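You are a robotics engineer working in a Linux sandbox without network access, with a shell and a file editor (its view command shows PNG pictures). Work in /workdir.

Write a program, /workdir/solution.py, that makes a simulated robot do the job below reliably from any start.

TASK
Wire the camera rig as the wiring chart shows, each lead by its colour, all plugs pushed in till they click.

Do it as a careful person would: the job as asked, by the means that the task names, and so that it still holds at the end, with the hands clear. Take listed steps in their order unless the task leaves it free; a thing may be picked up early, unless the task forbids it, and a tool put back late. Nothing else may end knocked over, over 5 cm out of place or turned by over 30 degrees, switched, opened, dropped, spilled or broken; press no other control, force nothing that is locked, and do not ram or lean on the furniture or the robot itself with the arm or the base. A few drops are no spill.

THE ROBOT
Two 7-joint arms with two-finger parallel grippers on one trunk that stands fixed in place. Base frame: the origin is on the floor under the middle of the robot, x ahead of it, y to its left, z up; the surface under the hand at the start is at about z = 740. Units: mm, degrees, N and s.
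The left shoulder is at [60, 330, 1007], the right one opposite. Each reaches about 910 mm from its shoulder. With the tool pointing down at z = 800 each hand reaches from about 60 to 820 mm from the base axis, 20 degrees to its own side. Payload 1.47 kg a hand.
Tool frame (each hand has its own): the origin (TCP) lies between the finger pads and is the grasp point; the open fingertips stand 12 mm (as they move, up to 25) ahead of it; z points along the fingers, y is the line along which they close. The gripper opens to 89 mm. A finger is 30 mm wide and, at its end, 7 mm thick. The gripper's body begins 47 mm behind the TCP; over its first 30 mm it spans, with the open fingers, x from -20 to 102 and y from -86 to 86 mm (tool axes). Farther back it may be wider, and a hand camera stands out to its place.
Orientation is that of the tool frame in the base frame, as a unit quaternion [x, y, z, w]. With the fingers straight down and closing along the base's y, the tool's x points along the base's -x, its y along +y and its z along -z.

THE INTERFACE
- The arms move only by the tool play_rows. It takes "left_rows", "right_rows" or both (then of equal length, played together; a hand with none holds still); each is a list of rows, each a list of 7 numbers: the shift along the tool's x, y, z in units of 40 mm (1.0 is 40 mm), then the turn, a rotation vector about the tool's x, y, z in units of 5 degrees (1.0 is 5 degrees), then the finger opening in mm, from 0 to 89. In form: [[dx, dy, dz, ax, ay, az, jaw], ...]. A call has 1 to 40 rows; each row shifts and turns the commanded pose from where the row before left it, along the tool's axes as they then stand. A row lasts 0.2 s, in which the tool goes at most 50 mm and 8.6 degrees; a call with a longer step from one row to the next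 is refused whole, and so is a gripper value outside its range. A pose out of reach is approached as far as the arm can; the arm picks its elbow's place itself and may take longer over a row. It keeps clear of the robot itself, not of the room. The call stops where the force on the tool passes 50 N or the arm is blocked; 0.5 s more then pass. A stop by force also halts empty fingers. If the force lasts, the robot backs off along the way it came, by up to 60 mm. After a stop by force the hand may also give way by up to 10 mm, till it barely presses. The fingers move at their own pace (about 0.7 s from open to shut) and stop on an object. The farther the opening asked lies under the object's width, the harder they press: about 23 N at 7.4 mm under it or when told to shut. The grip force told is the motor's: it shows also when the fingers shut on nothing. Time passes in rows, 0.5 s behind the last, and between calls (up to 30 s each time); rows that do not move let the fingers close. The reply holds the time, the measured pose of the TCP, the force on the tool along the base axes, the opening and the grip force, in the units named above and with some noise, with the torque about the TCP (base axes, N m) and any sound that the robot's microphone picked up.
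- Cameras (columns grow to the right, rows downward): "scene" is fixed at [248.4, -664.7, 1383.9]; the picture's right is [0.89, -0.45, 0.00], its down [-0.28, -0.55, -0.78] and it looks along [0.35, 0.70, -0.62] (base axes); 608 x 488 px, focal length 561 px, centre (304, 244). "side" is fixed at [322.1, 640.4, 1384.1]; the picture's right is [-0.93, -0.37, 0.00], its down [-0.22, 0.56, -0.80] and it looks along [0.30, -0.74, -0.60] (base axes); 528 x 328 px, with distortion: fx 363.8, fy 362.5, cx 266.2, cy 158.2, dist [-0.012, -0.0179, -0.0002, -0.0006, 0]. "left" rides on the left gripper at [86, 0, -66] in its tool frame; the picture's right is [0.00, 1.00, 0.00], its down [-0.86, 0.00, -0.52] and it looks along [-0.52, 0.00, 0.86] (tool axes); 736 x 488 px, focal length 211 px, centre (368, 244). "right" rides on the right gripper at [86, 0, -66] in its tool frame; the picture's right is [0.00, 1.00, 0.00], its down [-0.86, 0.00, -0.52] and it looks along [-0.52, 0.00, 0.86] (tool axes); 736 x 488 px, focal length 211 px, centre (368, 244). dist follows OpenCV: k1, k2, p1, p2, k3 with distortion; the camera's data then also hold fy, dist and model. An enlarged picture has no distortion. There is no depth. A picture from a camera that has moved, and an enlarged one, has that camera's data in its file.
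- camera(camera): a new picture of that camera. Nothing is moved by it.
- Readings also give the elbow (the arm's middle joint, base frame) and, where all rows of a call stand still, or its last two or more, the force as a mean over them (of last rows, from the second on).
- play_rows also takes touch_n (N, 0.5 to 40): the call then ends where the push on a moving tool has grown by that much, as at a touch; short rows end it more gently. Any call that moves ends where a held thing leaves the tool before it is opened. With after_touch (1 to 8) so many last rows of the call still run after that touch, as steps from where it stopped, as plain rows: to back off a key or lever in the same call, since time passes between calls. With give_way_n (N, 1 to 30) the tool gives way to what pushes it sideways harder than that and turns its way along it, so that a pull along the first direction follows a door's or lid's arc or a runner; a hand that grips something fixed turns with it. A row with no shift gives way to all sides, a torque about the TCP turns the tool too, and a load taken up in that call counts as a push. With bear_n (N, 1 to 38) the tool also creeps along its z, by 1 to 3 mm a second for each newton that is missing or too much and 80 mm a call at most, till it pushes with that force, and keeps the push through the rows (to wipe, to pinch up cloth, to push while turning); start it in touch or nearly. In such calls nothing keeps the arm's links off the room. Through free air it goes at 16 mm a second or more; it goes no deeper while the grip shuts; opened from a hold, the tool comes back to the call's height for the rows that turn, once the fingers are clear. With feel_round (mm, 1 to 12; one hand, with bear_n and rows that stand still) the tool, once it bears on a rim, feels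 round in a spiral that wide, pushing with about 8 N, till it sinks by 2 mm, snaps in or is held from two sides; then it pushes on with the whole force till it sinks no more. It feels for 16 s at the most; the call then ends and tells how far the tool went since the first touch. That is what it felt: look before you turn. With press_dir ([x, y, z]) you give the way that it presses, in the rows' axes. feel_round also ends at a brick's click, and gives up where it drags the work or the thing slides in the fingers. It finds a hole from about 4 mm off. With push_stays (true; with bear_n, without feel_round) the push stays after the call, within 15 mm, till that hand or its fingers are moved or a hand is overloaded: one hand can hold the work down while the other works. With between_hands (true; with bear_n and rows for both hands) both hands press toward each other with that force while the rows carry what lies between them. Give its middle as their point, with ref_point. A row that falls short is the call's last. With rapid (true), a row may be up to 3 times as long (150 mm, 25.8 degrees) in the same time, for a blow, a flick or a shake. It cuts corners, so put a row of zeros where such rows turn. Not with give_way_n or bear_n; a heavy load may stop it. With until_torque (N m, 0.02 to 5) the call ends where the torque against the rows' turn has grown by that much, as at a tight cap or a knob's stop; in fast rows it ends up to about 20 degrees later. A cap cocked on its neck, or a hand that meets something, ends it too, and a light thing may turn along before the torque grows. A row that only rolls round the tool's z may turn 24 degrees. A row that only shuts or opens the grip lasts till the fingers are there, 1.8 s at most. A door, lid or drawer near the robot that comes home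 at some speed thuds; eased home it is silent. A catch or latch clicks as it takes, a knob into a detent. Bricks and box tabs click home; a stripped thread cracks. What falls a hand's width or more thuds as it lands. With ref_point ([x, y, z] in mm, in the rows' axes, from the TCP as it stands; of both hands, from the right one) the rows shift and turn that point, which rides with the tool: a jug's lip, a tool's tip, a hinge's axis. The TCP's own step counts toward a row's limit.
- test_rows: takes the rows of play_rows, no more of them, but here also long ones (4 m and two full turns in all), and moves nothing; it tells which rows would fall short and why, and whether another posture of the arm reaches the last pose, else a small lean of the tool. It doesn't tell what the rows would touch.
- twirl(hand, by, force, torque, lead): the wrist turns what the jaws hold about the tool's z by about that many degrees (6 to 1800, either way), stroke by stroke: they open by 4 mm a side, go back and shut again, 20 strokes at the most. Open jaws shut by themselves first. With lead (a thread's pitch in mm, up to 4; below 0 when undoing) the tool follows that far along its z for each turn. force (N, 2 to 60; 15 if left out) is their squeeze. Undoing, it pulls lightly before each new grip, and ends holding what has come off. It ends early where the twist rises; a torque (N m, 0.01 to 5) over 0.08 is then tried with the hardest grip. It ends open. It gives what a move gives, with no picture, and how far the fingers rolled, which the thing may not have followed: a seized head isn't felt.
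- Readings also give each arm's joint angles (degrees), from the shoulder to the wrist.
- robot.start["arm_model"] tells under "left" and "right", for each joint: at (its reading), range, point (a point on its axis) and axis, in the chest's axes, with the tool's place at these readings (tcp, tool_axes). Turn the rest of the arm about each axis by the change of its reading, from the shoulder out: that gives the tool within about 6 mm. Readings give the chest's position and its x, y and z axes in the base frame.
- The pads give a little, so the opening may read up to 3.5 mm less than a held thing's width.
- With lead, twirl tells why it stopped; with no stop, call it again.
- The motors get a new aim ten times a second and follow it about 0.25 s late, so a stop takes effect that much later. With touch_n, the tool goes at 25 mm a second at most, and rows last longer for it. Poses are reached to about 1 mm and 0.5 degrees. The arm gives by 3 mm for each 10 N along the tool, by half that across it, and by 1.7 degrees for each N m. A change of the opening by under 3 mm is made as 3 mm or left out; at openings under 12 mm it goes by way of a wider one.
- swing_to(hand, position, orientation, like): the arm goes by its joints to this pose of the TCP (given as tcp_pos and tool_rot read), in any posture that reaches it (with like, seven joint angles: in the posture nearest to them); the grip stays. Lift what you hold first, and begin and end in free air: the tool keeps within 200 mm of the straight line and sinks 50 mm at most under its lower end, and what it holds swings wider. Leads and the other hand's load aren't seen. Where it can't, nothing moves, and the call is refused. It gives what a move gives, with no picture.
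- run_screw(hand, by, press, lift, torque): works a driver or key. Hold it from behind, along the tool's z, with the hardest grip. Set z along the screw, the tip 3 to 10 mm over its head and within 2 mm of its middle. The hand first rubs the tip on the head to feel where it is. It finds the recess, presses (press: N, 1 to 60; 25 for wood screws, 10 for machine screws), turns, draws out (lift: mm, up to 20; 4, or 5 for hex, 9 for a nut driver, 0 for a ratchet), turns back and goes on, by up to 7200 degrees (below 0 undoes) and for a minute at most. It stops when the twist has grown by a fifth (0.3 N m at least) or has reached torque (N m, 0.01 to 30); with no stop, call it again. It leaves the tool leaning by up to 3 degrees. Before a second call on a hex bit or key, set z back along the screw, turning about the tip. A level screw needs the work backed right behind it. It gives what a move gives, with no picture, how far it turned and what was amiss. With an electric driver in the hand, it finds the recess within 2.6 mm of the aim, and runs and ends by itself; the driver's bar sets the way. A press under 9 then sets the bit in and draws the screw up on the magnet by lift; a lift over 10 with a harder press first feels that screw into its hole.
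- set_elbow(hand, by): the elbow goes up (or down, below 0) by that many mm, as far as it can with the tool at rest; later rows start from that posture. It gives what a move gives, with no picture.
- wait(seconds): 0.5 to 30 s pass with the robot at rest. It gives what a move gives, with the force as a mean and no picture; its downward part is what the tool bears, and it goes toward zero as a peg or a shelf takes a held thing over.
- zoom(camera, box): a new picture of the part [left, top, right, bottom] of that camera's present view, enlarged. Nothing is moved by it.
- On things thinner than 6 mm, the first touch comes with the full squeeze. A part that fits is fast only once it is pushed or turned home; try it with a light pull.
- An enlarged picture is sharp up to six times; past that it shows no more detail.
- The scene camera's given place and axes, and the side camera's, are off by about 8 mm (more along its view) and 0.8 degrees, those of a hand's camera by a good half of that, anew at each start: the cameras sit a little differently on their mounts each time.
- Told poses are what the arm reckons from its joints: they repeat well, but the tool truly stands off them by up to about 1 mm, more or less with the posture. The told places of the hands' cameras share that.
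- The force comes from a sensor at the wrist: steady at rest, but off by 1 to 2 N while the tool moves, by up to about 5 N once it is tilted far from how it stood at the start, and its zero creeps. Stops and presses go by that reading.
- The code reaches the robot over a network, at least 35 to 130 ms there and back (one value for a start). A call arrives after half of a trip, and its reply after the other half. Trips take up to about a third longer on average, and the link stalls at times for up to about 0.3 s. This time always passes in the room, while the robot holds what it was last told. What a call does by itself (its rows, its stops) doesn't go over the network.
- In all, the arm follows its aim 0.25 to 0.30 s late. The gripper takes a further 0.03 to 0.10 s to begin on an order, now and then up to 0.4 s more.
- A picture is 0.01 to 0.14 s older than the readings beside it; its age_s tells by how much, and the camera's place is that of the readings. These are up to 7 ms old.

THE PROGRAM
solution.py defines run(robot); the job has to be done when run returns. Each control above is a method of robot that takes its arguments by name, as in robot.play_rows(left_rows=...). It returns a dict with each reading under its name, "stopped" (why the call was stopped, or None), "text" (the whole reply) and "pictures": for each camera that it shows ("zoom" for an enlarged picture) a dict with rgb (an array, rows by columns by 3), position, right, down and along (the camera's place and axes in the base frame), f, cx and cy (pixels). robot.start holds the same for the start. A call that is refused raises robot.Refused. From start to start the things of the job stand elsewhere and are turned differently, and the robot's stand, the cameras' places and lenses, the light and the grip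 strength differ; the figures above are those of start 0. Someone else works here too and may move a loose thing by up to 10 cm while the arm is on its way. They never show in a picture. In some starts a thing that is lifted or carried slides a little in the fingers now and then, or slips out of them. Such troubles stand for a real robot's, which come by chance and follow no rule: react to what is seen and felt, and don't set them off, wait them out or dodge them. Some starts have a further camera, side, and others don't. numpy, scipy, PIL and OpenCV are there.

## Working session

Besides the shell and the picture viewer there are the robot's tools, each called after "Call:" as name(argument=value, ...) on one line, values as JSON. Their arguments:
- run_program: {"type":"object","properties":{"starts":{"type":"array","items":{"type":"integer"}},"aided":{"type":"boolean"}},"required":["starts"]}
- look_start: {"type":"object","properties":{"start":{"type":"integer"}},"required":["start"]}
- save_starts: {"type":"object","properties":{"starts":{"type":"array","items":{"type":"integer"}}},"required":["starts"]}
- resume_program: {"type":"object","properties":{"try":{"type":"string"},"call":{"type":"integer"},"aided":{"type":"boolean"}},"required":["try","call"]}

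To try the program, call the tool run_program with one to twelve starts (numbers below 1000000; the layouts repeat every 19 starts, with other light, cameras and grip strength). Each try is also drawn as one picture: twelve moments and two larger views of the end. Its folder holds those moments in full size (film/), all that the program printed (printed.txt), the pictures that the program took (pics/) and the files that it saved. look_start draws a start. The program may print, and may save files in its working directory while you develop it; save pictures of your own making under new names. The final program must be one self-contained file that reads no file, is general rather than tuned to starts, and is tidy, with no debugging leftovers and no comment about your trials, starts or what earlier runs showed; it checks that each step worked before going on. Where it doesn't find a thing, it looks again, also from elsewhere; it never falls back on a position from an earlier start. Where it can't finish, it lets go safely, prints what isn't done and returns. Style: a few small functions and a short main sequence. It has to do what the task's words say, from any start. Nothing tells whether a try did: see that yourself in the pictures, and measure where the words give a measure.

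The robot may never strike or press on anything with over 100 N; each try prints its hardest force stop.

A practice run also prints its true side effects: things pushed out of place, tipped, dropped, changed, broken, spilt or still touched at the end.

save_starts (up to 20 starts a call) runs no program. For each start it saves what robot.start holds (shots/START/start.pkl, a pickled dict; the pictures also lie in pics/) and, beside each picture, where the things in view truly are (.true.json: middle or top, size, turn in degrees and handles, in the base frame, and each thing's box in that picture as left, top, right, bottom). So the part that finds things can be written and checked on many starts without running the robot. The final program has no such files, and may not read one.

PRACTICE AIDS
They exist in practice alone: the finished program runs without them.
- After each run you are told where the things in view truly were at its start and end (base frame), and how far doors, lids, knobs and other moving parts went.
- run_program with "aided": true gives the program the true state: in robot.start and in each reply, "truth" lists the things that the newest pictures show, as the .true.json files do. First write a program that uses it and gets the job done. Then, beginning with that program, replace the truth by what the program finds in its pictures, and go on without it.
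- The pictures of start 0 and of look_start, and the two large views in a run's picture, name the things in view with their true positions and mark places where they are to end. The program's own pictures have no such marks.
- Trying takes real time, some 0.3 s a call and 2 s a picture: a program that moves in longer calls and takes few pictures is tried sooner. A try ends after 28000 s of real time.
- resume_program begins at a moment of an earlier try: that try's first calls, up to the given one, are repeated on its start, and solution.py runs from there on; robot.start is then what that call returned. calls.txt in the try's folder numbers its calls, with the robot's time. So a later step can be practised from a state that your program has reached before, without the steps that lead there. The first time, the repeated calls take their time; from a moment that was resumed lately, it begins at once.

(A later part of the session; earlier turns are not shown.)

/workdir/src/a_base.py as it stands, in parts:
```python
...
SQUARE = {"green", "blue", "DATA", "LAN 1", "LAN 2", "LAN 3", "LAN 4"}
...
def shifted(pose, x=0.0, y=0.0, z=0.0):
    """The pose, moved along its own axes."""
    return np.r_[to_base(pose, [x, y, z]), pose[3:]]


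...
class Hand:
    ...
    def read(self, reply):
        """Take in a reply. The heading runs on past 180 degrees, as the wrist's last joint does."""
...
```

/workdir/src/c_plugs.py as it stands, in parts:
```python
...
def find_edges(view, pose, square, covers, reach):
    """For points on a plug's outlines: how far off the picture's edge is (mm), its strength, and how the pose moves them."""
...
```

```bash
cd /workdir; cat src/b_rig.py src/c_plugs.py
```

```text
# ---------------------------------------------------------------- finding the ports

def sight_rig(view):
    """The rig's rough pose, from its red and its teal camera. None if they don't show."""
    blobs = []
    for name in ("red", "teal"):
        _, _, stats, middles = cv2.connectedComponentsWithStats((view.colour(name) > 0.5).astype(np.uint8))
        blobs.append([(area, view.on_level(middle, PORT_HEIGHT + 3))
                      for area, middle in zip(stats[1:, 4], middles[1:]) if area > 100])
    span = DEVICES["CAMERA A"][0] - DEVICES["CAMERA B"][0]
    pairs = [(a * b, red, teal) for (a, red), (b, teal) in itertools.product(*blobs)
             if abs(np.linalg.norm(red - teal) - span) < 45 and (red - teal)[1] > 0.7 * span]
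    if not pairs:
        return None
    _, red, teal = max(pairs, key=lambda pair: pair[0])
    x, y, _ = red - teal
    return shifted(np.r_[(red + teal)[:2] / 2, PORT_HEIGHT, np.degrees(np.arctan2(-x, y)), 0, 0], -28)


def port_pattern(square, face, white, pixel):
    """How a port looks from the front: a dark hole in a light rim."""
    z, y = np.abs(np.mgrid[-8:8.01:pixel, -10:10.01:pixel])
    outside = np.maximum(y - 6.5, z - 4.5) if square else np.hypot(y, z) - 2.2
    hole, rim = (np.clip((edge - outside) / 0.6 + 0.5, 0, 1)[..., None] for edge in (0, 0.75))
    return (face * (1 - rim) + 0.7 * white * (rim - hole) + 0.22 * white * hole).astype(np.float32)


def match_ports(view, ports, pose, reach, pixel=0.25):
    """Each port's score and pixel, sought within `reach` mm on a device's face at that pose."""
    ys, zs = np.arange(reach + 10, -reach - 10.01, -pixel), np.arange(reach + 8, -reach - 8.01, -pixel)
    detail = lambda image: image - cv2.GaussianBlur(image, (0, 0), 1.5 / pixel)
    maps, slack, matches = [], np.ones((21, 21)), {}
    for label, along in ports.items():
        patch = view.sample(view.rgb, to_base(pose, grid([0], along + ys, zs).transpose(1, 0, 2)))
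        pattern = port_pattern(label in SQUARE, np.median(patch[np.abs(zs) < 12], (0, 1)), view.white, pixel)
        maps.append(cv2.matchTemplate(detail(patch), detail(pattern), cv2.TM_CCOEFF_NORMED))
    together = sum(cv2.dilate(np.maximum(scores, 0) ** 2, slack) for scores in maps)
    near = cv2.dilate((together == together.max()).astype(np.uint8), slack)
    for (label, along), scores in zip(ports.items(), np.array(maps) * near):
        if scores.max() > 0.55:
            weight = np.maximum(scores - 0.85 * scores.max(), 0)
            row, column = (np.indices(scores.shape) * weight).sum((1, 2)) / weight.sum()
            place = to_base(pose, [0, along + reach - column * pixel, reach - row * pixel])
            matches[label] = scores.max(), view.project(place)
    return matches


def sight_ports(view, name, pose, reach):
    """The pixels at which a device's ports show, if it stands within about `reach` mm of that pose."""
    sight = np.r_[pose[:3] - view.at, 0, 0, 0] / np.linalg.norm(pose[:3] - view.at)
    tries = [match_ports(view, DEVICES[name][1], pose + depth * sight, reach)
             for depth in np.linspace(-1.3, 1.3, 7) * reach]
    best = max(tries, key=lambda matches: sum(score for score, _ in matches.values()))
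    return {label: pixel for label, (_, pixel) in best.items()}


def adjust(hand, rig, names, sightings):
    """Fit the devices' poses and the camera's place on its mount to all sightings of ports."""
    rough = np.array([shifted(rig, 0, DEVICES[name][0]) for name in names])

    def poses(x):
        return {name: pose + np.r_[offset, x[6], 0, 0] for name, pose, offset in zip(names, rough, x[7:].reshape(-1, 3))}

    def misses(x):
        devices, offsets = poses(x), x[7:].reshape(-1, 3)
        terms = [x[:3] / 5, x[3:6] / 0.5, x[6:7] / 2, offsets[:, :2].ravel() / 15, offsets[:, 2] / 1.5]
        for view, name, found in sightings:
            view.set_mount(x[:6])
            terms += [view.project(to_base(devices[name], [0, DEVICES[name][1][label], 0])) - pixel
                      for label, pixel in found.items()]
        return np.concatenate(terms)

    fit = least_squares(misses, np.zeros(7 + 3 * len(names)), loss="soft_l1", f_scale=1.5)
    hand.mount = fit.x[:6]
    return poses(fit.x)


def survey(hand, rig, names):
    """The poses of these devices, from several sides. This also calibrates the hand's camera."""
    devices, sightings = adjust(hand, rig, names, []), []
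    for name in names:
        good = 0
        for turn, pitch in [(12, 38), (15, 0), (55, 20), (35, 12), (0, 20), (35, 35), (62, 25), (25, 45)]:
            aim = np.r_[devices[name][:3], rig[3] - hand.side * (180 - turn), pitch, 0]
            hand.travel(shifted(aim, *(-CAMERA_AT - 180 * CAMERA_AXES[:, 2])))
            view = hand.look(aim[:3], zoom=3)
            found = sight_ports(view, name, devices[name], 20)
            if len(found) > 1:
                sightings.append((view, name, found))
                devices = adjust(hand, rig, names, sightings)
                good += 1
            if good == 3:
                break
    sightings = [(view, name, sight_ports(view, name, devices[name], 4)) for view, name, _ in sightings]
    seen = [name for _, name, found in sightings if found]
    return {name: pose for name, pose in adjust(hand, rig, names, sightings).items() if seen.count(name) > 1}


# ---------------------------------------------------------------- finding the plugs
# A plug's own origin is the middle of its body's front face.

def block(xs, ys, zs):
    return grid(xs, ys, zs).reshape(-1, 3).astype(float)


def rod(*sections):
    """Points round a part whose sections are circles: (x, radius)."""
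    turn = np.radians(np.arange(0, 360, 15))
    return np.array([[x, r * np.cos(a), r * np.sin(a)] for x, r in sections for a in turn])


def bar(*sections):
    """The corners of a part whose sections are rectangles: (x, half width, half height)."""
    return np.vstack([block([x], [-y, y], [-z, z]) for x, y, z in sections])


BOOT = rod((-38, 2.8), (-27, 4.4))
BODY = {False: rod((-27.9, 5.85), (-27.45, 6.3), (-0.45, 6.3), (0, 5.85)),
        True: bar((-28, 5.85, 4.85), (-26.6, 7.25, 4.85), (-26.6, 5.85, 6.25),
                  (-1.4, 7.25, 4.85), (-1.4, 5.85, 6.25), (0, 5.85, 4.85))}
NOSE = {False: rod((0, 1.8), (11.5, 1.8), (13, 1.2)), True: bar((0, 6, 3.5), (10, 6, 3.5), (13, 5.2, 2.5))}
LATCH = block([-15, -0.9], [-2.6, 2.6], [6.1, 7.2])
LYING_HEIGHT = TABLE + 6.3


def sight_plugs(view, colour, low, high, pixel):
    """Rough poses of what looks like a lying plug of that colour in a rectangle, with scores, best first."""
    rim = int(36 / pixel)
    xs, ys = (np.arange(a - rim * pixel, b + rim * pixel, pixel) for a, b in zip(low, high))
    own, others = (view.sample(image, grid(xs, ys, [LYING_HEIGHT])) for image in (view.colour(colour), view.others(colour)))
    disc = cv2.getStructuringElement(cv2.MORPH_ELLIPSE, (int(12 / pixel) | 1,) * 2)
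    plan = np.maximum(own, 0.6 * np.minimum(others, cv2.dilate(own, disc)))
    headings, around, scores = np.arange(-180, 180, 10), np.arange(-rim, rim + 1) * pixel, []
    weigh = lambda *parts: cv2.filter2D(plan, -1, sum(weight * part / part.sum() for weight, part in parts))
    for heading in headings:
        x, y, _ = np.moveaxis(to_local(np.array([0, 0, 0, heading, 0, 0]), grid(around, around, [0])), -1, 0)
        body, tail, off = np.abs(x) < 12, (x > -34) & (x < -17), np.abs(y)
        sides = [weigh((1.0, body & (np.abs(y - side) < 1.8))) for side in (-4.6, 4.6)]
        scores.append(np.minimum(*sides) + weigh((-0.6, body & (off > 10) & (off < 15)), (0.4, tail & (off < 2)),
                                                 (-0.3, tail & (off > 6) & (off < 9)),
                                                 (-0.6, (x > 16) & (x < 28) & (off < 3))))
    scores = np.array(scores)[:, rim:-rim, rim:-rim]
    best, which, found = scores.max(0), scores.argmax(0), []
    while best.max() > 0.6 and len(found) < 4:
        i, j = np.unravel_index(best.argmax(), best.shape)
        middle = np.array([xs[rim + i], ys[rim + j], LYING_HEIGHT, headings[which[i, j]], 0, 0])
        found.append((best[i, j], shifted(middle, 14)))
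        x, y, _ = np.moveaxis(to_local(middle, grid(xs[rim:-rim], ys[rim:-rim], [0])), -1, 0)
        best[(np.abs(x + 5) < 30) & (np.abs(y) < 11)] = 0
    return found


def plug_parts(view, pose, square):
    """The convex parts that a plug shows to a camera, the hindmost first."""
    eye = to_local(pose, view.at)
    parts = [BOOT, BODY[square], NOSE[square]][::1 if eye[0] > 0 else -1] + [LATCH] * int(square and eye[2] > 0)
    return [to_base(pose, part) for part in parts]


def outlines(view, parts, covers, spacing):
    """Points along the visible outlines of convex parts, and the outlines' normals in the picture."""
    labels, places, normals = np.zeros(view.rgb.shape[:2], np.uint8), [], []
    for label, part in enumerate(parts + covers, 1):
        cv2.fillConvexPoly(labels, cv2.convexHull(view.project(part).round().astype(np.int32)), label)
    for label, part in enumerate(parts, 1):
        ring = cv2.convexHull(view.project(part).astype(np.float32), returnPoints=False).ravel()
        ring = part[np.r_[ring, ring[0]]]
        sides = np.diff(view.project(ring), axis=0)
        lengths = np.linalg.norm(sides, axis=1)
        ends = np.r_[0, np.cumsum(lengths)]
        at = np.linspace(0, ends[-1], int(ends[-1] / spacing) + 3)[1:-1]
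        place = np.array([np.interp(at, ends, column) for column in ring.T]).T
        normal = (sides[:, ::-1] * [1, -1] / lengths[:, None])[np.searchsorted(ends, at) - 1]
        inside = (view.project(place) - 1.5 * normal).astype(np.float32)
        shows = cv2.remap(labels, inside[None], None, cv2.INTER_NEAREST)[0] == label
        places.append(place)
        normals.append(normal * shows[:, None])
    return np.vstack(places), np.vstack(normals)


def find_edges(view, pose, square, covers, reach):
    """For points on a plug's outlines: how far off the picture's edge is (mm), its strength, and how the pose moves them."""
    scale = view.f / np.linalg.norm(view.at - pose[:3])
    places, normals = outlines(view, plug_parts(view, pose, square), covers, 0.7 * scale)
    pixels, across = view.project(places), np.linspace(-2 * reach, 2 * reach, 41)
    lines = (pixels[:, None] + normals[:, None] * across[:, None] * scale).astype(np.float32)
    profiles = cv2.remap(view.log, lines, None, cv2.INTER_LINEAR, borderMode=cv2.BORDER_REPLICATE)
    change = np.linalg.norm(np.gradient(profiles, across * scale, axis=1), axis=2)
    best = (change * np.exp(-0.5 * (across / reach) ** 2)).argmax(1)
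    change *= np.abs(across - across[best, None]) < 2.5 / scale
    peak = np.maximum(change - 0.6 * change.max(1, keepdims=True), 1e-9)
    nudged = [view.project(to_base(pose + 0.01 * step, to_local(pose, places))) for step in np.eye(6)]
    slopes = ((nudged - pixels) * normals).sum(2).T / scale / 0.01
    return np.c_[peak @ across / peak.sum(1), np.minimum(change.max(1) / 0.04, 1), slopes][normals.any(1)]


def fit_plug(views, colour, guess, leeway, covers=()):
    """The plug's pose that best fits the edges in the views, and the share of its outlines found there.

    `leeway` tells how far each number may stray from the guess; `covers` are solids in front of the plug.
    """
    pose, square = guess.copy(), colour in SQUARE
    hold = 1 / np.r_[leeway, 25 if square else 0.01]
    for reach in (2.5, 2, 1.5, 1, 0.7, 0.5, 0.4):
        edges = np.vstack([find_edges(view, pose, square, list(covers), reach) for view in views])
        offsets, strengths, slopes, step = edges[:, 0], edges[:, 1], edges[:, 2:], np.zeros(6)
        for _ in range(5):
            weights = strengths / np.hypot(1, (offsets - slopes @ step) * 3 / reach)
            step = np.linalg.lstsq(np.r_[slopes * weights[:, None], np.diag(hold)],
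                                   np.r_[offsets * weights, (guess - pose) * hold], rcond=None)[0]
        pose += step
    return pose, np.sum((np.abs(offsets) < 0.3) & (strengths > 0.5)) / max(len(edges), 1)


def shows_latch(view, colour, plug):
    """Whether a square plug has its light latch where that pose has it."""
    return view.area(view.colour(colour), shifted(plug, z=7), (-13, -3), (-1, 1)) < 10


def gap_to_port(view, colour, port):
    """How far a plug's body stands off a port's face; None if no plug of that colour is in it."""
    gaps = np.arange(-2, 14)
    cover = [sum(view.area(view.colour(colour), port, (-28 - gap, -gap), ys) for ys in [(-7, -3), (3, 7)]) for gap in gaps]
    return gaps[np.argmax(cover)] if max(cover) > 90 else None


def cable_spots(view, colour, plug):
    """Poses along the cable, every 6 mm from the plug's boot backward."""
    spot, spots = shifted(np.r_[plug[:2], TABLE + 3, plug[3], 0, 0], -38), []
    turns = np.outer(np.arange(-16, 17, 2), [0, 0, 0, 1, 0, 0])
    while len(spots) < 20:
        cover = np.array([view.area(view.colour(colour), spot + turn, (-18, 0), (-2, 2)) for turn in turns])
        if cover.max() < 22:
            break
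        spot = shifted(spot + np.average(turns, 0, np.maximum(cover - 0.9 * cover.max(), 0)), -6)
        spots.append(spot)
    return spots[2:]


def crowding(view, colour, spot, half_width):
    """The area (mm²) of other leads over a spot of a lead, and of anything at all where the fingers would go."""
    over = view.area(view.others(colour), spot, (-16, 16), (2 - half_width, half_width - 2))
    beside = sum(view.area(view.colour("any"), shifted(spot, y=side * (half_width + 7)), (-17, 17), (-5, 5)) for side in (-1, 1))
    return over, beside
```

```bash
cd /workdir; cat src/d_handle.py src/e_job.py; cat dev/hooks.py; cat build.sh
```

```text
# ---------------------------------------------------------------- handling a plug

OPEN = 22
GRIP_BACK = 18
FINGERTIPS = block([-15, 15], [-18, 18], [-25])
CARRY_HEIGHT = TABLE + 96


def gripper_outline():
    """Points on the slightly opened gripper, in the hand's own axes."""
    heights = np.arange(-25, 62, 2.5)
    widths = np.interp(heights, [-25, -17, 20, 45, 62], [18, 26, 31, 63, 63])
    fingers = [block([-15, 0, 15], np.linspace(-w, w, 9), [z]) for z, w in zip(heights, widths)]
    return np.vstack(fingers + [block(np.linspace(-20, 102, 16), np.linspace(-52, 52, 9), [47, 55, 62])])


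GRIPPER = gripper_outline()


def collides(pose, rig, seated):
    """Whether the gripper at this pose would touch the rig or a plug in its port."""
    points = to_base(pose, GRIPPER)
    x, y, _ = to_local(rig, points).T
    hit = (x > -3) & (np.abs(y) < 325) & (points[:, 2] < DEVICE_TOP + 3) | (x > -5) & (points[:, 2] < TABLE + 14)
    for port in seated:
        x, y, z = to_local(port, points).T
        hit |= (x > -55) & (np.abs(y) < 10) & (np.abs(z) < 10)
    return hit.any()


def grasp_pose(spot, rig, seated):
    """The least tilted pose of the hand that takes a spot of a lead clear of the rig, or None."""
    tilts = itertools.product(range(0, -25, -4), range(-33, 34, 3))
    for pitch, roll in sorted(tilts, key=lambda tilt: abs(tilt[1]) + 0.6 * abs(tilt[0])):
        pose = shifted(np.r_[spot[:4], spot[4] + pitch, roll], z=19)
        sunk = TABLE - to_base(pose, FINGERTIPS)[:, 2].min()
        pose = shifted(pose, z=max(sunk, 0) / axes(pose)[2, 2])
        if not collides(pose, rig, seated):
            return pose
    return None


def take(hand, pose, spare):
    """Close the fingers at a pose. With `spare`, feel for the table and keep that much above it."""
    hand.move(shifted(pose, z=25))
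    hand.settle(shifted(pose, z=25), within=0.8)
    above = lambda: -to_local(hand.pose, pose[:3])[2]
    hand.move(shifted(pose, z=7), step=4, touch_n=6)
    if above() > 22:
        return False
    if spare is None:
        hand.move(pose, step=1.5, touch_n=5)
    else:
        for _ in range(2):
            hand.move(shifted(pose, z=-4), step=1, touch_n=4.5)
            note('touch', above(), hand.force)
            if above() < 1.5:
                break
        # A tilted hand's lower finger lifts as it closes, so the hand may sink by as much.
        rise = max(spare - above(), 0.6 - 4.5 * abs(np.sin(np.radians(pose[5]))))
        hand.move(shifted(hand.pose, z=rise))
    if above() > 7:
        return False
    hand.grip(0)
    note('grip', above(), hand.force, hand.width)
    return hand.width > 2


def let_go(hand, jaw=OPEN):
    hand.grip(jaw)
    hand.move(shifted(hand.pose, z=20), step=8)
    hand.jaw = OPEN
    hand.move(shifted(hand.pose, z=max(TRAVEL_HEIGHT - hand.pose[2], 0)))


def carry(hand, goal, height=CARRY_HEIGHT):
    """Lift what the hand holds and bring it over a pose. False if the lead snags or slips out."""
    width = hand.width
    for pose in (shifted(hand.pose, z=height - hand.pose[2]), np.r_[goal[:2], height, goal[3:]]):
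        if not any(hand.move(pose, touch_n=9) for _ in range(2)) or hand.width < width - 2.5:
            return False
    return True


def lay_down(hand, jaw=OPEN):
    """Lower what the hand holds till it touches the table, and let go."""
    drop = to_base(hand.pose, FINGERTIPS)[:, 2].min() - TABLE
    if hand.width > 2:
        hand.move(hand.pose - [0, 0, drop - 1.5, 0, 0, 0], step=3, touch_n=5)
    let_go(hand, jaw)


def push_home(hand, port, held):
    """Put the held plug's nose into the port and push till it clicks."""
    seat = hand.unwound(chain(port, inverse(held)))
    at = lambda x, y=0.0, z=0.0: np.r_[seat[:3] + axes(port) @ [x, y, z], seat[3:]]
    onward = lambda x: np.r_[hand.pose[:3] + axes(port)[:, 0] * x, hand.pose[3:]]
    depth = lambda: to_local(port, to_base(hand.pose, held[:3]))[0]
    if not any(hand.move(at(-22), step=5, touch_n=7) for _ in range(2)):
        return False
    for y, z in [(0, 0), (0, 2), (0, -2), (2, 0), (-2, 0), (0, 4), (0, -4)]:
        hand.move(at(-18, y, z))
        hand.settle(at(-18, y, z))
        hand.move(at(-3, y, z), step=1.5, touch_n=10)
        note('in?', y, z, hand.pose - at(0), hand.force)
        if depth() > -9.5 or hand.width < 8:
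            break
    clicked = hand.clicked
    for force in (20, 30):
        if not clicked and depth() > -9.5 and hand.width > 8:
            hand.move(onward(12 - depth()), step=1.2, touch_n=force)
            clicked = hand.clicked
            note('push', force, clicked, hand.pose - at(0), hand.force)
    hand.move(onward(0 if clicked else -24 - depth()), step=5, touch_n=12)
    return clicked


# ---------------------------------------------------------------- the job

class Job:
    def __init__(self, robot):
        self.hands = [Hand(robot, "left"), Hand(robot, "right")]
        self.rig = None
        self.ports = {}
        self.done = set()

    def nearest_hand(self, pose):
        return min(self.hands, key=lambda hand: np.linalg.norm(pose[:2] - hand.shoulder))

    def use(self, hand):
        """That hand, with the other one out of its way."""
        self.hands[hand is self.hands[0]].park()
        return hand

    def open_ports(self, colour):
        return [key for key in WIRING[colour] if key in self.ports and key not in self.done]

    def seated(self):
        return [self.ports[key] for key in self.done]

    def grasp(self, hand, spot):
        pose = grasp_pose(spot, self.rig, self.seated())
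        return hand.unwound(pose) if pose is not None and hand.reaches(pose) else None

    def find_ports(self):
        for x, hand in itertools.product((380, 300), self.hands):
            self.use(hand).travel(hand.camera_pose([x, 60 * hand.side, TABLE + 340], -180 * hand.side, 22))
            self.rig = sight_rig(hand.look())
            if self.rig is not None:
                break
        else:
            return
        along = lambda name, label: DEVICES[name][0] + DEVICES[name][1][label]
        for hand in self.hands:
            keys = [key for key in sum(WIRING.values(), []) if self.nearest_hand(shifted(self.rig, 0, along(*key))) is hand]
            devices = survey(self.use(hand), self.rig, [name for name in DEVICES if name in dict(keys)])
            note(hand.name, hand.mount, devices)
            self.ports.update({(name, label): shifted(devices[name], 0, DEVICES[name][1][label])
                               for name, label in keys if name in devices})
        if self.ports:
            self.rig = np.mean([shifted(pose, 0, -along(*key)) for key, pose in self.ports.items()], 0)

    def overview(self, hand, attempt):
        """A picture of the table from above, with the seated plugs painted over."""
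        x, y, zoom = [(520, 20, 1.5), (480, 170, 1.2), (540, -70, 1.0), (400, 80, 1.0)][attempt % 4]
        hand.jaw = OPEN
        self.use(hand).travel(hand.camera_pose([x, y * hand.side, TABLE + 330], 0, -28))
        view = hand.look([x, y * hand.side, TABLE], zoom)
        for port in self.seated():
            view.blank(to_base(port, block([-50, 3], [-10, 10], [-9, 9])))
        return view

    def choose(self, table, colour):
        """Which plug of a lead goes next, roughly, and into which port."""
        found = sight_plugs(table, colour, (250, -560), (self.rig[0] - 3, 560), 1.5)
        note('overview', colour, found)
        keys, plugs = self.open_ports(colour), [pose for score, pose in found if score > 0.75 * found[0][0]]
        if not plugs:
            return None, None
        if len(keys) == 1:
            return plugs[0], keys[0]
        if len(plugs) == 1:
            return plugs[0], min(keys, key=lambda key: abs(self.ports[key][1] - plugs[0][1]))
        far, near = sorted(plugs[:2], key=lambda plug: -plug[0])
        return far, keys[0 if to_local(near, far[:3])[1] > 0 else 1]

    def inspect(self, hand, colour, rough):
        """A picture from straight above a plug, and its pose; None if it isn't there."""
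        middle = shifted(rough, -13)[:3]
        above = hand.camera_pose(middle + [0, 0, 178], rough[3])
        if not hand.reaches(above, 10):
            above = hand.camera_pose(middle + [0, 0, 178], hand.bearing(rough))
        hand.jaw = OPEN
        self.use(hand).travel(hand.unwound(above))
        view = hand.look(shifted(rough, -45)[:3], zoom=1.8)
        for _, guess in sight_plugs(view, colour, middle[:2] - 20, middle[:2] + 20, 0.8)[:1]:
            plug, unexplained = fit_plug([view], colour, guess, [10, 10, 1, 20, 1, 0.01])
            note('inspect', plug, unexplained)
            if unexplained < 0.6:
                return view, plug
        return view, None

    def holds(self, hand, view, colour, plug):
        """Where the lead could be taken, best first: (spot, height to keep above the table, is it the plug's body)."""
        body = shifted(plug, -GRIP_BACK)
        across, beside = crowding(view, colour, body, 9.5)
        holds = [(body, 0 if beside < 15 else 5.3, True)] if across < 10 and beside < 260 else []
        spots = [(shifted(plug, x), 9.5) for x in (-10, -26, -2, -34, 5)]
        spots += [(spot, 6.5) for spot in cable_spots(view, colour, plug)]
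        holds += [(spot, 0, False) for spot, width in spots if sum(crowding(view, colour, spot, width)) < 20][::2]
        note('crowding', across, beside, len(spots), len(holds))
        return (hold for hold in holds if self.grasp(hand, hold[0]) is not None)

    def pick(self, hand, colour, view, plug, spare):
        """Take the plug by its body, after a second look. Gives its pose in the hand, or None."""
        square = colour in SQUARE
        hand.travel(shifted(self.grasp(hand, shifted(plug, -GRIP_BACK)), z=88))
        second = hand.look(shifted(plug, -13)[:3], zoom=3)
        plug, unexplained = fit_plug([view, second], colour, plug, [10, 10, 10, 20, 10, 0.01])
        middle = shifted(plug, -13)
        note('pick', plug, unexplained, hand.pose[4:])
        if middle[2] < LYING_HEIGHT + 4.5:
            plug = shifted(np.r_[middle[:2], min(middle[2], LYING_HEIGHT + 0.5), plug[3], 0, 0], 13)
        else:
            spare = None
        grasp = self.grasp(hand, shifted(plug, -GRIP_BACK))
        if unexplained > 0.5 or grasp is None:
            return None
        if take(hand, grasp, spare) and 11.5 < hand.width < (16 if square else 14.3):
            held = chain(inverse(hand.pose), plug) * [1, 0, 1, 0, 1, 0]
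            note('held', held)
            return held
        let_go(hand)
        return None

    def check_held(self, hand, colour, held):
        """The plug's pose in the hand as the camera shows it; None if it sits too badly to go in."""
        view = hand.look(to_base(hand.pose, held[:3]), zoom=4)
        plug = chain(hand.pose, held)
        for _ in range(2):
            plug, unexplained = fit_plug([view], colour, plug, [5, 5, 5, 5, 10, 0.01])
        seen = chain(inverse(hand.pose), plug) * [1, 0, 1, 0, 1, 0]
        note('in hand', seen, unexplained)
        if unexplained > 0.3 or not (15 < seen[0] < 27 and -26 < seen[2] < -5 and abs(seen[4]) < 22):
            return None
        if np.all(np.abs(seen - held) < [2, 1, 2, 1, 4.5, 1]):
            return np.r_[(seen + held)[:3] / 2, held[3:]]
        return seen

    def insert(self, hand, colour, held, port):
        if not carry(hand, hand.unwound(chain(shifted(port, -26), inverse(held)))):
            return False
        held = self.check_held(hand, colour, held)
        return held is not None and push_home(hand, port, held)

    def bare_place(self, table, colour, plug, hands):
        """The way from the plug to the nearest bare place for it, clear of the rig and in these hands' reach."""
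        xs, ys = np.arange(280, self.rig[0], 2.0), np.arange(-450, 450, 2.0)
        bare = table.sample(1 - table.colour("any"), grid(xs, ys, [TABLE + 3])) > 0.5
        room = 2 * cv2.distanceTransform(bare.astype(np.uint8), cv2.DIST_L2, 3)[::4, ::4].ravel()
        places = grid(xs[::4], ys[::4], [LYING_HEIGHT]).reshape(-1, 3)
        body = shifted(plug, -GRIP_BACK)
        ahead, aside, _ = to_local(body, places).T
        cost = np.hypot(ahead, aside) + np.maximum(-ahead, 0) + 6 * np.maximum(38 - room, 0)
        cost += 1e4 * (places[:, 0] > self.rig[0] - 95)
        tethers = [(hand.shoulder, REACH - 40) for hand in hands]
        tethers += [(self.ports[key][:2], 440) for key in WIRING[colour] if key in self.done]
        for anchor, length in tethers:
            cost += 1e4 * (np.linalg.norm(places[:, :2] - anchor, axis=1) > length)
        return places[cost.argmin(), :2] - body[:2]

    def step(self, colour, failures):
        """Plug in one end of a lead, or bring it to where it can be taken better. False if that failed."""
        table = self.overview(self.nearest_hand(self.ports[self.open_ports(colour)[0]]), failures)
        rough, key = self.choose(table, colour)
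        if rough is None:
            return False
        port = self.ports[key]
        owner = self.nearest_hand(port)
        hand = owner if owner.reaches(shifted(rough, -GRIP_BACK), 8) else self.nearest_hand(rough)
        note('==', colour, key, rough, hand.name)
        view, plug = self.inspect(hand, colour, rough)
        holds = [] if plug is None else list(itertools.islice(self.holds(hand, view, colour, plug), 3))
        if not holds:
            return False
        spot, spare, by_body = holds[failures // 2 % len(holds)]
        way = self.bare_place(table, colour, plug, [hand, owner])
        aside = np.r_[spot[:2] + way, 0, hand.unwound(spot)[3], 0, 0]
        if not by_body:
            grasp = self.grasp(hand, spot)
            note('by cable', spot, way)
            hand.travel(shifted(grasp, z=88))
            moved = take(hand, grasp, spare) and carry(hand, aside, TABLE + 60)
            lay_down(hand)
            return moved
        held = self.pick(hand, colour, view, plug, spare)
        if held is None:
            return False
        if held[2] < (-25.5 if colour in SQUARE else -23.7):
            if abs(hand.pose[5]) > 8:
                aside[:2] = spot[:2] - [30, 0]
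            note('slide', aside)
            hand.move(aside + [0, 0, LYING_HEIGHT + 1.5 - held[2], 0, 0, 0], step=4, touch_n=9)
            lay_down(hand, 34)
            return True
        in_reach = hand.reaches(shifted(port, -10))
        if in_reach and self.insert(hand, colour, held, port):
            self.done.add(key)
            note('DONE', key)
            let_go(hand)
            return True
        note('aside', aside)
        carry(hand, aside)
        lay_down(hand)
        return not in_reach


def run(robot):
    job = Job(robot)
    job.find_ports()
    failures = dict.fromkeys(WIRING, 0)
    for limit in (3, 6):
        for colour in WIRING:
            for _ in range(7):
                if job.open_ports(colour) and failures[colour] < limit:
                    failures[colour] = 0 if job.step(colour, failures[colour]) else failures[colour] + 1
    for hand in job.hands:
        hand.park()
    for colour, keys in WIRING.items():
        for key in keys:
            if key not in job.done:
                print(f"Not done: the {colour} lead is not in {' '.join(key)}.")

# ---- development hooks
import pickle as _pk, time as _tm
np.set_printoptions(precision=1, suppress=True, linewidth=220)
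_n = [0]
def _log(*a):
    with open('log.txt', 'a') as f: print(*a, file=f)
_look = Hand.look
def _dlook(self, *a, **k):
    v = _look(self, *a, **k); _n[0] += 1; v.tag = _n[0]
    with open(f'v{_n[0]:03d}.pkl', 'wb') as f:
        _pk.dump({'picture': {k: x for k, x in v.picture.items() if k != 'rgb'}, 'png': cv2.imencode('.png', v.picture['rgb'])[1], 'mount': self.mount, 'white': self.white, 'pose': self.pose, 'hand': self.name, 'width': self.width, 'args': (a, k), 'truth': _truth[0]}, f)
    near = ''
    if a and _truth[0]:
        t = min([t for t in _truth[0] if 'plug' in t['name']] or [None], key=lambda t: t and np.linalg.norm(np.array(t['centre']) - a[0]))
        if t and np.linalg.norm(np.array(t['centre']) - a[0]) < 40: near = f"{t['name']} {t['centre']} hd {wrap(t.get('yaw', 0) + 90)} tilt {t.get('tilt')} local {to_local(self.pose, t['centre'])}"
    _log(f'  [v{_n[0]:03d}] {self.name} call {_calls[0]}', near)
    return v
Hand.look = _dlook
_truth = [None]; _calls = [0]
class _Spy:
    def __init__(s, r): s._r = r; s.start = r.start; s.Refused = r.Refused
    def __getattr__(s, k):
        def call(**kw):
            rep = getattr(s._r, k)(**kw); _calls[0] += 1
            if 'truth' in rep and rep.get('pictures'): _truth[0] = rep['truth']
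            if k == 'play_rows' and (rep['stopped'] and kw.get('touch_n') != 4.5 or rep.get('heard')):
                h = 'left' if 'left_rows' in kw else 'right'
                _log(f"    call {_calls[0]} t={rep['t']} {h} {rep[h+'_tcp_pos']} F={rep[h+'_ft_force']} heard={rep.get('heard')} stop={str(rep['stopped'])[:40]}")
            return rep
        return call
_move = Hand.move
def _dmove(self, goal, *a, **k):
    ok = _move(self, goal, *a, **k)
    if not ok and not self.stopped: _log(f'    call {_calls[0]} SHORT', self.name, np.asarray(goal), self.pose - goal)
    return ok
Hand.move = _dmove
def note(*a):
    def f(x):
        if isinstance(x, (float, np.floating)): return f'{x:.2f}'
        if isinstance(x, (list, tuple)): return '(' + ', '.join(f(y) for y in x) + ')'
        return str(x)
    _log(f'c{_calls[0]}', *[f(x) for x in a])
_run = run
def run(robot):
    return _run(_Spy(robot))
#!/bin/sh
cd /workdir; cat src/*.py "$@" dev/hooks.py > solution.py; python -m pyflakes solution.py 2>/dev/null; python -c "import solution"
```

```bash
cd /workdir; cat dev/cases.py dev/t_new.py dev/edge.py dev/off.py; ls runs | tail -30
```

```text
# collect in-hand and pick cases from logs
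import re
def nums(s): return [float(x) for x in re.findall(r'-?\d+\.?\d*(?:e-?\d+)?',s)]
def cases(dirs):
    H,P=[],[]
    for d in dirs:
        L=open(d+'/log.txt').read().split('\n'); views=[]
        for i,l in enumerate(L):
            m=re.match(r'  \[v(\d+)\]',l)
            if m: views.append(f'{d}/v{m[1]}.pkl')
            if ' == ' in l: colour=l.split()[2]
            if re.match(r'c\d+ held',l): held=np.array(nums(l.split('held')[1]))
            if re.match(r'c\d+ inspect',l): ins=np.array(nums(l.split('inspect')[1])[:6])
            if re.match(r'c\d+ pick',l): P.append((views[-2],views[-1],colour,ins,np.array(nums(l.split('pick')[1])[:6])))
            if ' in hand ' in l: H.append((views[-1],colour,held,np.array(nums(l.split('in hand')[1])[:6])))
    return H,P
def true_pose(v,colour,near):
    ts=[t for t in v.d['truth'] or [] if t['name']==colour+' plug']
    if not ts: return None
    t=min(ts,key=lambda t:np.linalg.norm(np.array(t['centre'])-near[:3]))
    if np.linalg.norm(np.array(t['centre'])-shifted(near,-12)[:3])>15: return None
    hd=wrap(t['yaw']+90); pitch=90-t['tilt']
    if abs(wrap(hd-near[3]))>90: hd=wrap(hd+180)
    return shifted(np.r_[t['centre'],near[3]+wrap(hd-near[3]),pitch,0],12)
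def overlay(v,pose,square,sc=2,half=26,pts=None):
    c=v.project(shifted(pose,-12)[:3]); r=int(half*v.f/np.linalg.norm(v.at-pose[:3])); k=220/r
    M=np.array([[k,0,220-k*c[0]],[0,k,220-k*c[1]]])
    im=cv2.warpAffine((255*(v.rgb/255)**0.7).astype(np.uint8)[:,:,::-1].copy(),M,(440,440),flags=cv2.INTER_CUBIC)
    for p,_ in plug_parts(v,pose,square):
        h=cv2.convexHull(np.round((v.project(p)*k+M[:,2])*16).astype(np.int32)); cv2.polylines(im,[h],True,(255,0,255),1,cv2.LINE_AA,4)
    return im[:,90:350]
def sheet(ims,cols,out='v/m.png'):
    h,w=ims[0].shape[:2]; W=np.zeros((h*((len(ims)+cols-1)//cols),w*cols,3),np.uint8)
    for k,i in enumerate(ims): W[k//cols*h:k//cols*h+h,k%cols*w:k%cols*w+w]=i
    cv2.imwrite(out,W)
exec(open('dev/off.py').read()); exec(open('dev/cases.py').read())
cv2.setNumThreads(1)
dirs=sorted(glob.glob(sys.argv[2] if len(sys.argv)>2 else 'runs/009_*'))
H,P=cases(dirs); R={}; ims=[]
def stats():
    for k,r in R.items(): r=np.array(r); print(k,len(r),np.median(r,0),1.48*np.median(np.abs(r-np.median(r,0)),0))
if sys.argv[1]=='h':
  for f,c,held,seen in H:
    v=load(f); hp=v.d['pose']; held=held*[1,1,1,1,0,1]; g=chain(hp,held); T=true_pose(v,c,g)
    w=v.d['width']/2-1.2
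    p,q=fit_plug([v],c,g,[15,10,15,15,40],[to_base(hp,block([-15,15],[s*w,s*15],[-25,10])) for s in (-1,1)])
    l=chain(inverse(hp),p); tl=chain(inverse(hp),T)
    R.setdefault(c in SQUARE,[]).append(np.r_[l-tl,q])
    if abs(l[4]-tl[4])>1.8 or q<0.8: print(f[9:],c,l,tl,round(q,2)); ims.append(overlay(v,p,c in SQUARE))
else:
  for f1,f2,c,ins,pk in P:
    v=load(f1); v2=load(f2); mid=shifted(ins,-13)[:3]
    for sc,g in sight_plugs(v,c,mid[:2]-20,mid[:2]+20,0.8)[:1]:
        p,q=fit_plug([v],c,g,[10,10,2,20,10]); T=true_pose(v,c,p)
        if T is None: print(f1,'no truth'); continue
        p2,q2=fit_plug([v,v2],c,p,[10,10,10,20,30])
        e,e2=[np.r_[to_local(T,x[:3]),(x-T)[3:]] for x in (p,p2)]
        R.setdefault((c in SQUARE,1),[]).append(np.r_[e,q]); R.setdefault((c in SQUARE,2),[]).append(np.r_[e2,q2])
        if np.abs(e[:2]).max()>3 or np.abs(e2[:2]).max()>2.5 or abs(e2[4])>5 or min(q,q2)<0.55 or (c in SQUARE and not shows_latch(v,c,p)):
            print(f1[9:],c,T[4],e,round(q,2),e2,round(q2,2)); ims+=[overlay(v,p,c in SQUARE),overlay(v2,p2,c in SQUARE)]
stats()
if ims: sheet(ims[:12],6,'v/m2.png')
def rod(*rings):
    turn = np.radians(np.arange(0, 360, 15))
    return np.array([[x, r * np.cos(a), r * np.sin(a)] for x, r in rings for a in turn])
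def bar(*rings):
    return np.vstack([block([x], [-y, y], [-z, z]) for x, y, z in rings])
PAR = dict(br0=2.8, br1=4.25, bx=-38, r=6.5, rb=-27.0, rn=1.8, rt=1.1, rtx=11.0, rtip=13.0, rc=0.4,
           sw=7.3, sh=5.9, sb=-27.0, sc=0.6, nw=6.2, nh=3.2, ntx=10.5, tw=5.4, th=2.0, stip=13.0, l0=-14.5, l1=-1.0, lw=2.6, lh=7.4, lb=5.9)
def setmodel(p):
    global BOOT, BODY, NOSE, LATCH
    BOOT = rod((p['bx'], p['br0']), (-27, p['br1']))
    c = p['rc']; s = p['sc']
    BODY = {False: rod((p['rb'], p['r']-c), (p['rb']+c, p['r']), (-c, p['r']), (0, p['r']-c)),
            True: bar((p['sb'], p['sw']-s, p['sh']-s), *[(x, p['sw']-a, p['sh']-b) for x in (p['sb']+s, -s) for a, b in ((0, s), (s, 0))], (0, p['sw']-s, p['sh']-s))}
    NOSE = {False: rod((0, p['rn']), (p['rtx'], p['rn']), (p['rtip'], p['rt'])),
            True: bar((0, p['nw'], p['nh']), (p['ntx'], p['nw'], p['nh']), (p['stip'], p['tw'], p['th']))}
    LATCH = block([p['l0'], p['l1']], [-p['lw'], p['lw']], [p['lb'], p['lh']])
PAR.update(r=6.3, rb=-27.9, rn=1.8, rt=1.2, rtx=11.5, rtip=13, rc=0.45, br1=4.4, sw=7.25, sh=6.25, sb=-28, sc=1.4, nw=6, nh=3.5, ntx=10, tw=5.2, th=2.5, l0=-15, l1=-0.9, lh=7.2, lb=6.1)
setmodel(PAR)

def fingers(view):
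    if view.d['width'] > 18 or view.d['args'][1].get('zoom') != 4: return []
    w = view.d['width'] / 2 - 1.2
    return [to_base(view.d['pose'], block([-15, 15], [s * w, s * 15], [-25, 10])) for s in (-1, 1)]

def outline(view, pose, square, covers):
    parts = [points for points, _ in plug_parts(view, pose, square)]
    labels = np.zeros(view.rgb.shape[:2], np.uint8)
    for label, points in enumerate(parts + covers, 1):
        cv2.fillConvexPoly(labels, cv2.convexHull(np.round(view.project(points)).astype(np.int32)), label)
    scale = view.f / np.linalg.norm(view.at - pose[:3])
    places, normals = [], []
    for label, points in enumerate(parts, 1):
        ring = cv2.convexHull(view.project(points).astype(np.float32), returnPoints=False).ravel()
        ring = points[np.r_[ring, ring[0]]]
        steps = np.diff(view.project(ring), axis=0)
        lengths = np.linalg.norm(steps, axis=1)
        ends = np.r_[0, np.cumsum(lengths)]
        at = np.arange(0.3 * scale, ends[-1], 0.7 * scale)
        place = np.array([np.interp(at, ends, c) for c in ring.T]).T
        normal = (steps[:, ::-1] * [1, -1] / lengths[:, None])[np.searchsorted(ends, at) - 1]
        seen = cv2.remap(labels, (view.project(place) - 1.5 * normal)[None].astype(np.float32), None, cv2.INTER_NEAREST)[0] == label
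        places.append(place[seen]); normals.append(normal[seen])
    return to_local(pose, np.vstack(places)), np.vstack(normals), scale

def edges(view, pose, square, covers, reach):
    if 'log' not in view.maps: view.maps['log'] = cv2.GaussianBlur(np.log(view.rgb + 12), (0, 0), 1.0)
    local, normals, scale = outline(view, pose, square, covers)
    t = np.linspace(-2 * reach, 2 * reach, 41)
    start = view.project(to_base(pose, local))
    pixels = start[:, None] + normals[:, None] * t[:, None] * scale
    profile = cv2.remap(view.maps['log'], pixels.astype(np.float32), None, cv2.INTER_LINEAR)
    slope = np.linalg.norm(np.gradient(profile, t, axis=1), axis=2)
    best = (slope * np.exp(-0.5 * (t / reach) ** 2)).argmax(1)
    near = np.abs(t - t[best, None]) < 2.5 / scale
    w = np.maximum(slope * near - 0.6 * (slope * near).max(1, keepdims=True), 0) + 1e-9
    off = (w * t).sum(1) / w.sum(1)
    strength = np.minimum((slope * near).max(1) / scale / 0.04, 1)
    return local, normals / scale, start + normals * off[:, None] * scale, strength, off

def sharpen(views, square, pose, guess, leeway, reaches=(1.5, 1.0, 0.7, 0.5, 0.4)):
    leeway = np.array(leeway, float)
    for reach in reaches:
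        found = [(view, *edges(view, pose, square, fingers(view), reach)) for view in views]
        def misses(p):
            return np.concatenate([((v.project(to_base(p, l)) - q) * n).sum(1) * s for v, l, n, q, s, _ in found] + [0.3 * (p - guess) / leeway])
        pose = least_squares(misses, pose, loss='cauchy', f_scale=reach / 3, max_nfev=12).x
    offs = np.concatenate([f[5] for f in found]); st = np.concatenate([f[4] for f in found])
    return pose, np.mean((np.abs(offs) < 0.3) & (st > 0.5))
import pickle,glob,sys,os
sys.path.insert(0,'/workdir')
_src=''.join(open(f).read() for f in sorted(glob.glob('/workdir/src/*.py')))
exec(compile(_src,'src','exec'))
np.set_printoptions(precision=2,suppress=True,linewidth=200)
def load(f,mount=None):
    d=pickle.load(open(f,'rb'))
    p=dict(d['picture']); p['rgb']=cv2.imdecode(d['png'],1)
    v=View(p,d['mount'] if mount is None else mount,d['white']); v.d=d
    return v
DBG=0
002_start0
003_start0
004_start0
005_start0
006_start0
007_start12
007_start15
007_start3
007_start7
008_start0
008_start1
008_start2
008_start3
008_start4
008_start5
009_start0
009_start10
009_start11
009_start12
009_start2
009_start3
009_start4
009_start5
009_start6
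009_start7
009_start8
009_start9
```

View /workdir/start0/pics/000_scene.png

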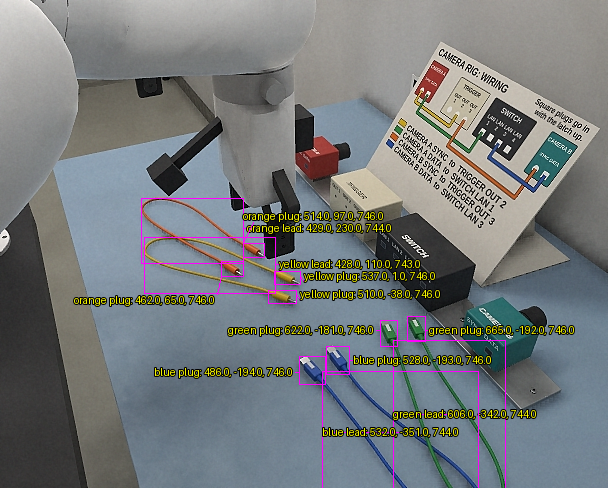

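```bash
cd /workdir; sed -i 's/for p,_ in plug_parts/for p in plug_parts/' dev/cases.py; (time python dev/t_new.py h) 2>&1 | tail -20
```

```text
start11/v021.pkl yellow [ 16.17  -1.03 -26.12  -2.08   2.48   0.  ] [ 19.5   -0.39 -24.    -0.69   0.     0.11] 0.59
start3/v034.pkl yellow [ 14.27  -0.3  -26.72  -0.98  16.26  -0.14] [ 17.58   0.06 -23.57  -2.96  18.02  -0.31] 0.76
start4/v026.pkl yellow [ 15.66  -0.42 -22.28  -2.5    2.66  -0.  ] [ 16.9    0.29 -20.     0.11   0.    -0.11] 0.74
start8/v088.pkl orange [ 17.1   -0.91 -19.81  -2.17   1.15  -0.01] [ 18.73   0.54 -18.28   0.11   0.23   0.  ] 0.68
False 58 [-0.1   0.36  0.52 -0.11  0.48  0.    0.97] [1.07 0.97 0.9  0.55 0.45 0.17 0.02]
True 58 [-0.87  0.43 -0.61  0.21  0.35  0.16  0.97] [0.63 0.76 1.11 0.4  0.29 0.47 0.01]

real	0m2.914s
user	0m2.882s
sys	0m0.184s
```

View /workdir/v/m2.png

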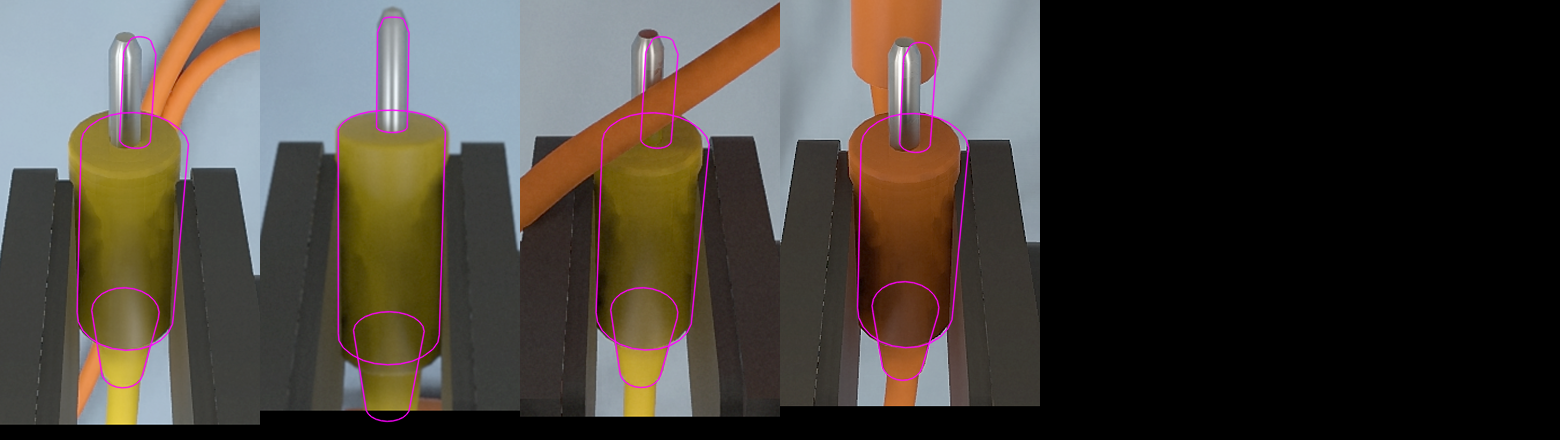

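```bash
cd /workdir; python - <<'E'
s=open('src/c_plugs.py').read()
old=s[s.index('def fit_plug'):s.index('def shows_latch')]
new='''def snap_to_edges(views, square, pose, leeway, covers):
    """The share of a plug's outlines that lie on edges in the views, and the pose near a given one at which they do."""
    start, hold = pose, 1 / np.r_[leeway, 25 if square else 0.01]
    for reach in (2.5, 1.5, 1.5, 1, 0.7, 0.5, 0.4):
        edges = np.vstack([find_edges(view, pose, square, covers, reach) for view in views])
        offsets, strengths, slopes, step = edges[:, 0], edges[:, 1], edges[:, 2:], np.zeros(6)
        for _ in range(5):
            weights = strengths / np.hypot(1, (offsets - slopes @ step) * 3 / reach)
            step = np.linalg.lstsq(np.r_[slopes * weights[:, None], np.diag(hold)],
                                   np.r_[offsets * weights, (start - pose) * hold], rcond=None)[0]
        pose = pose + step
    return np.sum((np.abs(offsets) < 0.3) & (strengths > 0.5)) / max(len(edges), 1), pose


def fit_plug(views, colour, guess, leeway, covers=()):
    """The best fit of a plug near a guess: (share of its outlines found, pose).

    `leeway` tells how far each number may stray from the guess; `covers` are solids in front of the plug.
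    """
    nudges = [[0] * 6] + [sign * nudge for nudge in np.diag([3, 1.3, 0.2 * leeway[2], 5, 0.4 * leeway[4], 0])[:5] for sign in (1, -1)]
    starts = [shifted(shifted(guess, -13, 0, 0) + np.r_[0, 0, 0, nudge[3:]], 13 + nudge[0], *nudge[1:3]) for nudge in nudges]
    return max((snap_to_edges(views, colour in SQUARE, start, leeway, list(covers)) for start in starts), key=lambda fit: fit[0])


'''
open('src/c_plugs.py','w').write(s.replace(old,new))
t=open('dev/t_new.py').read().replace('p,q=fit_plug','q,p=fit_plug').replace('p2,q2=fit_plug','q2,p2=fit_plug')
open('dev/t_new.py','w').write(t)
E
(time python dev/t_new.py h) 2>&1 | tail -20; (time python dev/t_new.py p) 2>&1 | tail -30
```

```text
start4/v026.pkl yellow [ 18.8    0.88 -18.77  -0.46   0.45   0.  ] [ 16.9    0.29 -20.     0.11   0.    -0.11] 0.78
start4/v068.pkl orange [ 18.25   0.59 -19.09  -0.51   2.09  -0.  ] [ 17.2    0.53 -19.2    0.11   0.     0.  ] 1.0
False 58 [-0.19  0.43  0.46 -0.05  0.5   0.    0.98] [0.94 0.85 0.89 0.52 0.41 0.17 0.02]
True 58 [-0.9   0.43 -0.6   0.21  0.37  0.16  0.97] [0.62 0.76 1.13 0.41 0.3  0.46 0.01]

real	0m15.348s
user	0m15.340s
sys	0m0.180s
runs/009_start12/v061.pkl no truth
start4/v018.pkl yellow 0.0 [ 1.03  2.31  1.69 -0.25 -0.83  0.  ] 0.74 [ 0.98  2.5   1.53 -0.07 -0.07  0.  ] 0.71
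start4/v040.pkl green 0.0 [-2.6   1.29 -0.92 -0.33  2.16 -0.33] 0.94 [-2.64  1.23  0.27 -0.32  0.99 -0.83] 0.9
start4/v043.pkl green 0.0 [-2.47  1.19 -0.78 -0.34  1.2  -0.37] 0.95 [-2.57  1.27  0.52 -0.25  0.58 -0.3 ] 0.9
start4/v048.pkl green 0.0 [-2.99  0.87 -0.81 -0.54  1.78 -0.59] 0.92 [-3.09  1.    0.67 -0.4   0.75 -0.13] 0.85
start4/v052.pkl green 0.0 [-2.98  1.61 -0.73 -0.44  2.35 -0.02] 0.97 [-3.09  1.56  0.44 -0.48  1.28 -0.37] 0.9
runs/009_start4/v070.pkl no truth
start6/v039.pkl green 0.0 [ 1.12 -0.68  2.4   0.3   0.13 -0.18] 0.95 [ 0.27 -0.74  0.56  0.07  8.99  0.61] 0.67
start6/v064.pkl orange 0.0 [-1.34 -3.05 -1.02 -0.01  1.04 -0.  ] 0.71 [-1.39 -3.02 -1.21  0.01  0.91 -0.  ] 0.76
start7/v030.pkl green 0.0 [ 0.05 -0.14  1.06  0.19  0.46  0.13] 0.84 [-0.03  0.07  1.34  0.46  0.63  1.47] 0.53
runs/009_start8/v071.pkl no truth
(False, 1) 87 [-0.27 -0.2  -0.73  0.06  1.39 -0.    0.73] [0.86 0.83 1.1  0.54 2.08 0.   0.03]
(False, 2) 87 [-0.21 -0.2  -0.56  0.07  0.91 -0.    0.75] [0.8  0.88 1.28 0.47 1.76 0.   0.03]
(True, 1) 70 [ 0.44  0.44  0.48  0.06  0.92 -0.53  0.93] [0.68 0.83 1.05 0.44 0.86 0.46 0.03]
(True, 2) 70 [ 0.45  0.4   1.09  0.06  0.16 -0.63  0.84] [0.64 0.91 0.88 0.43 0.76 0.69 0.09]

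real	1m39.413s
user	1m37.837s
sys	0m1.652s
```

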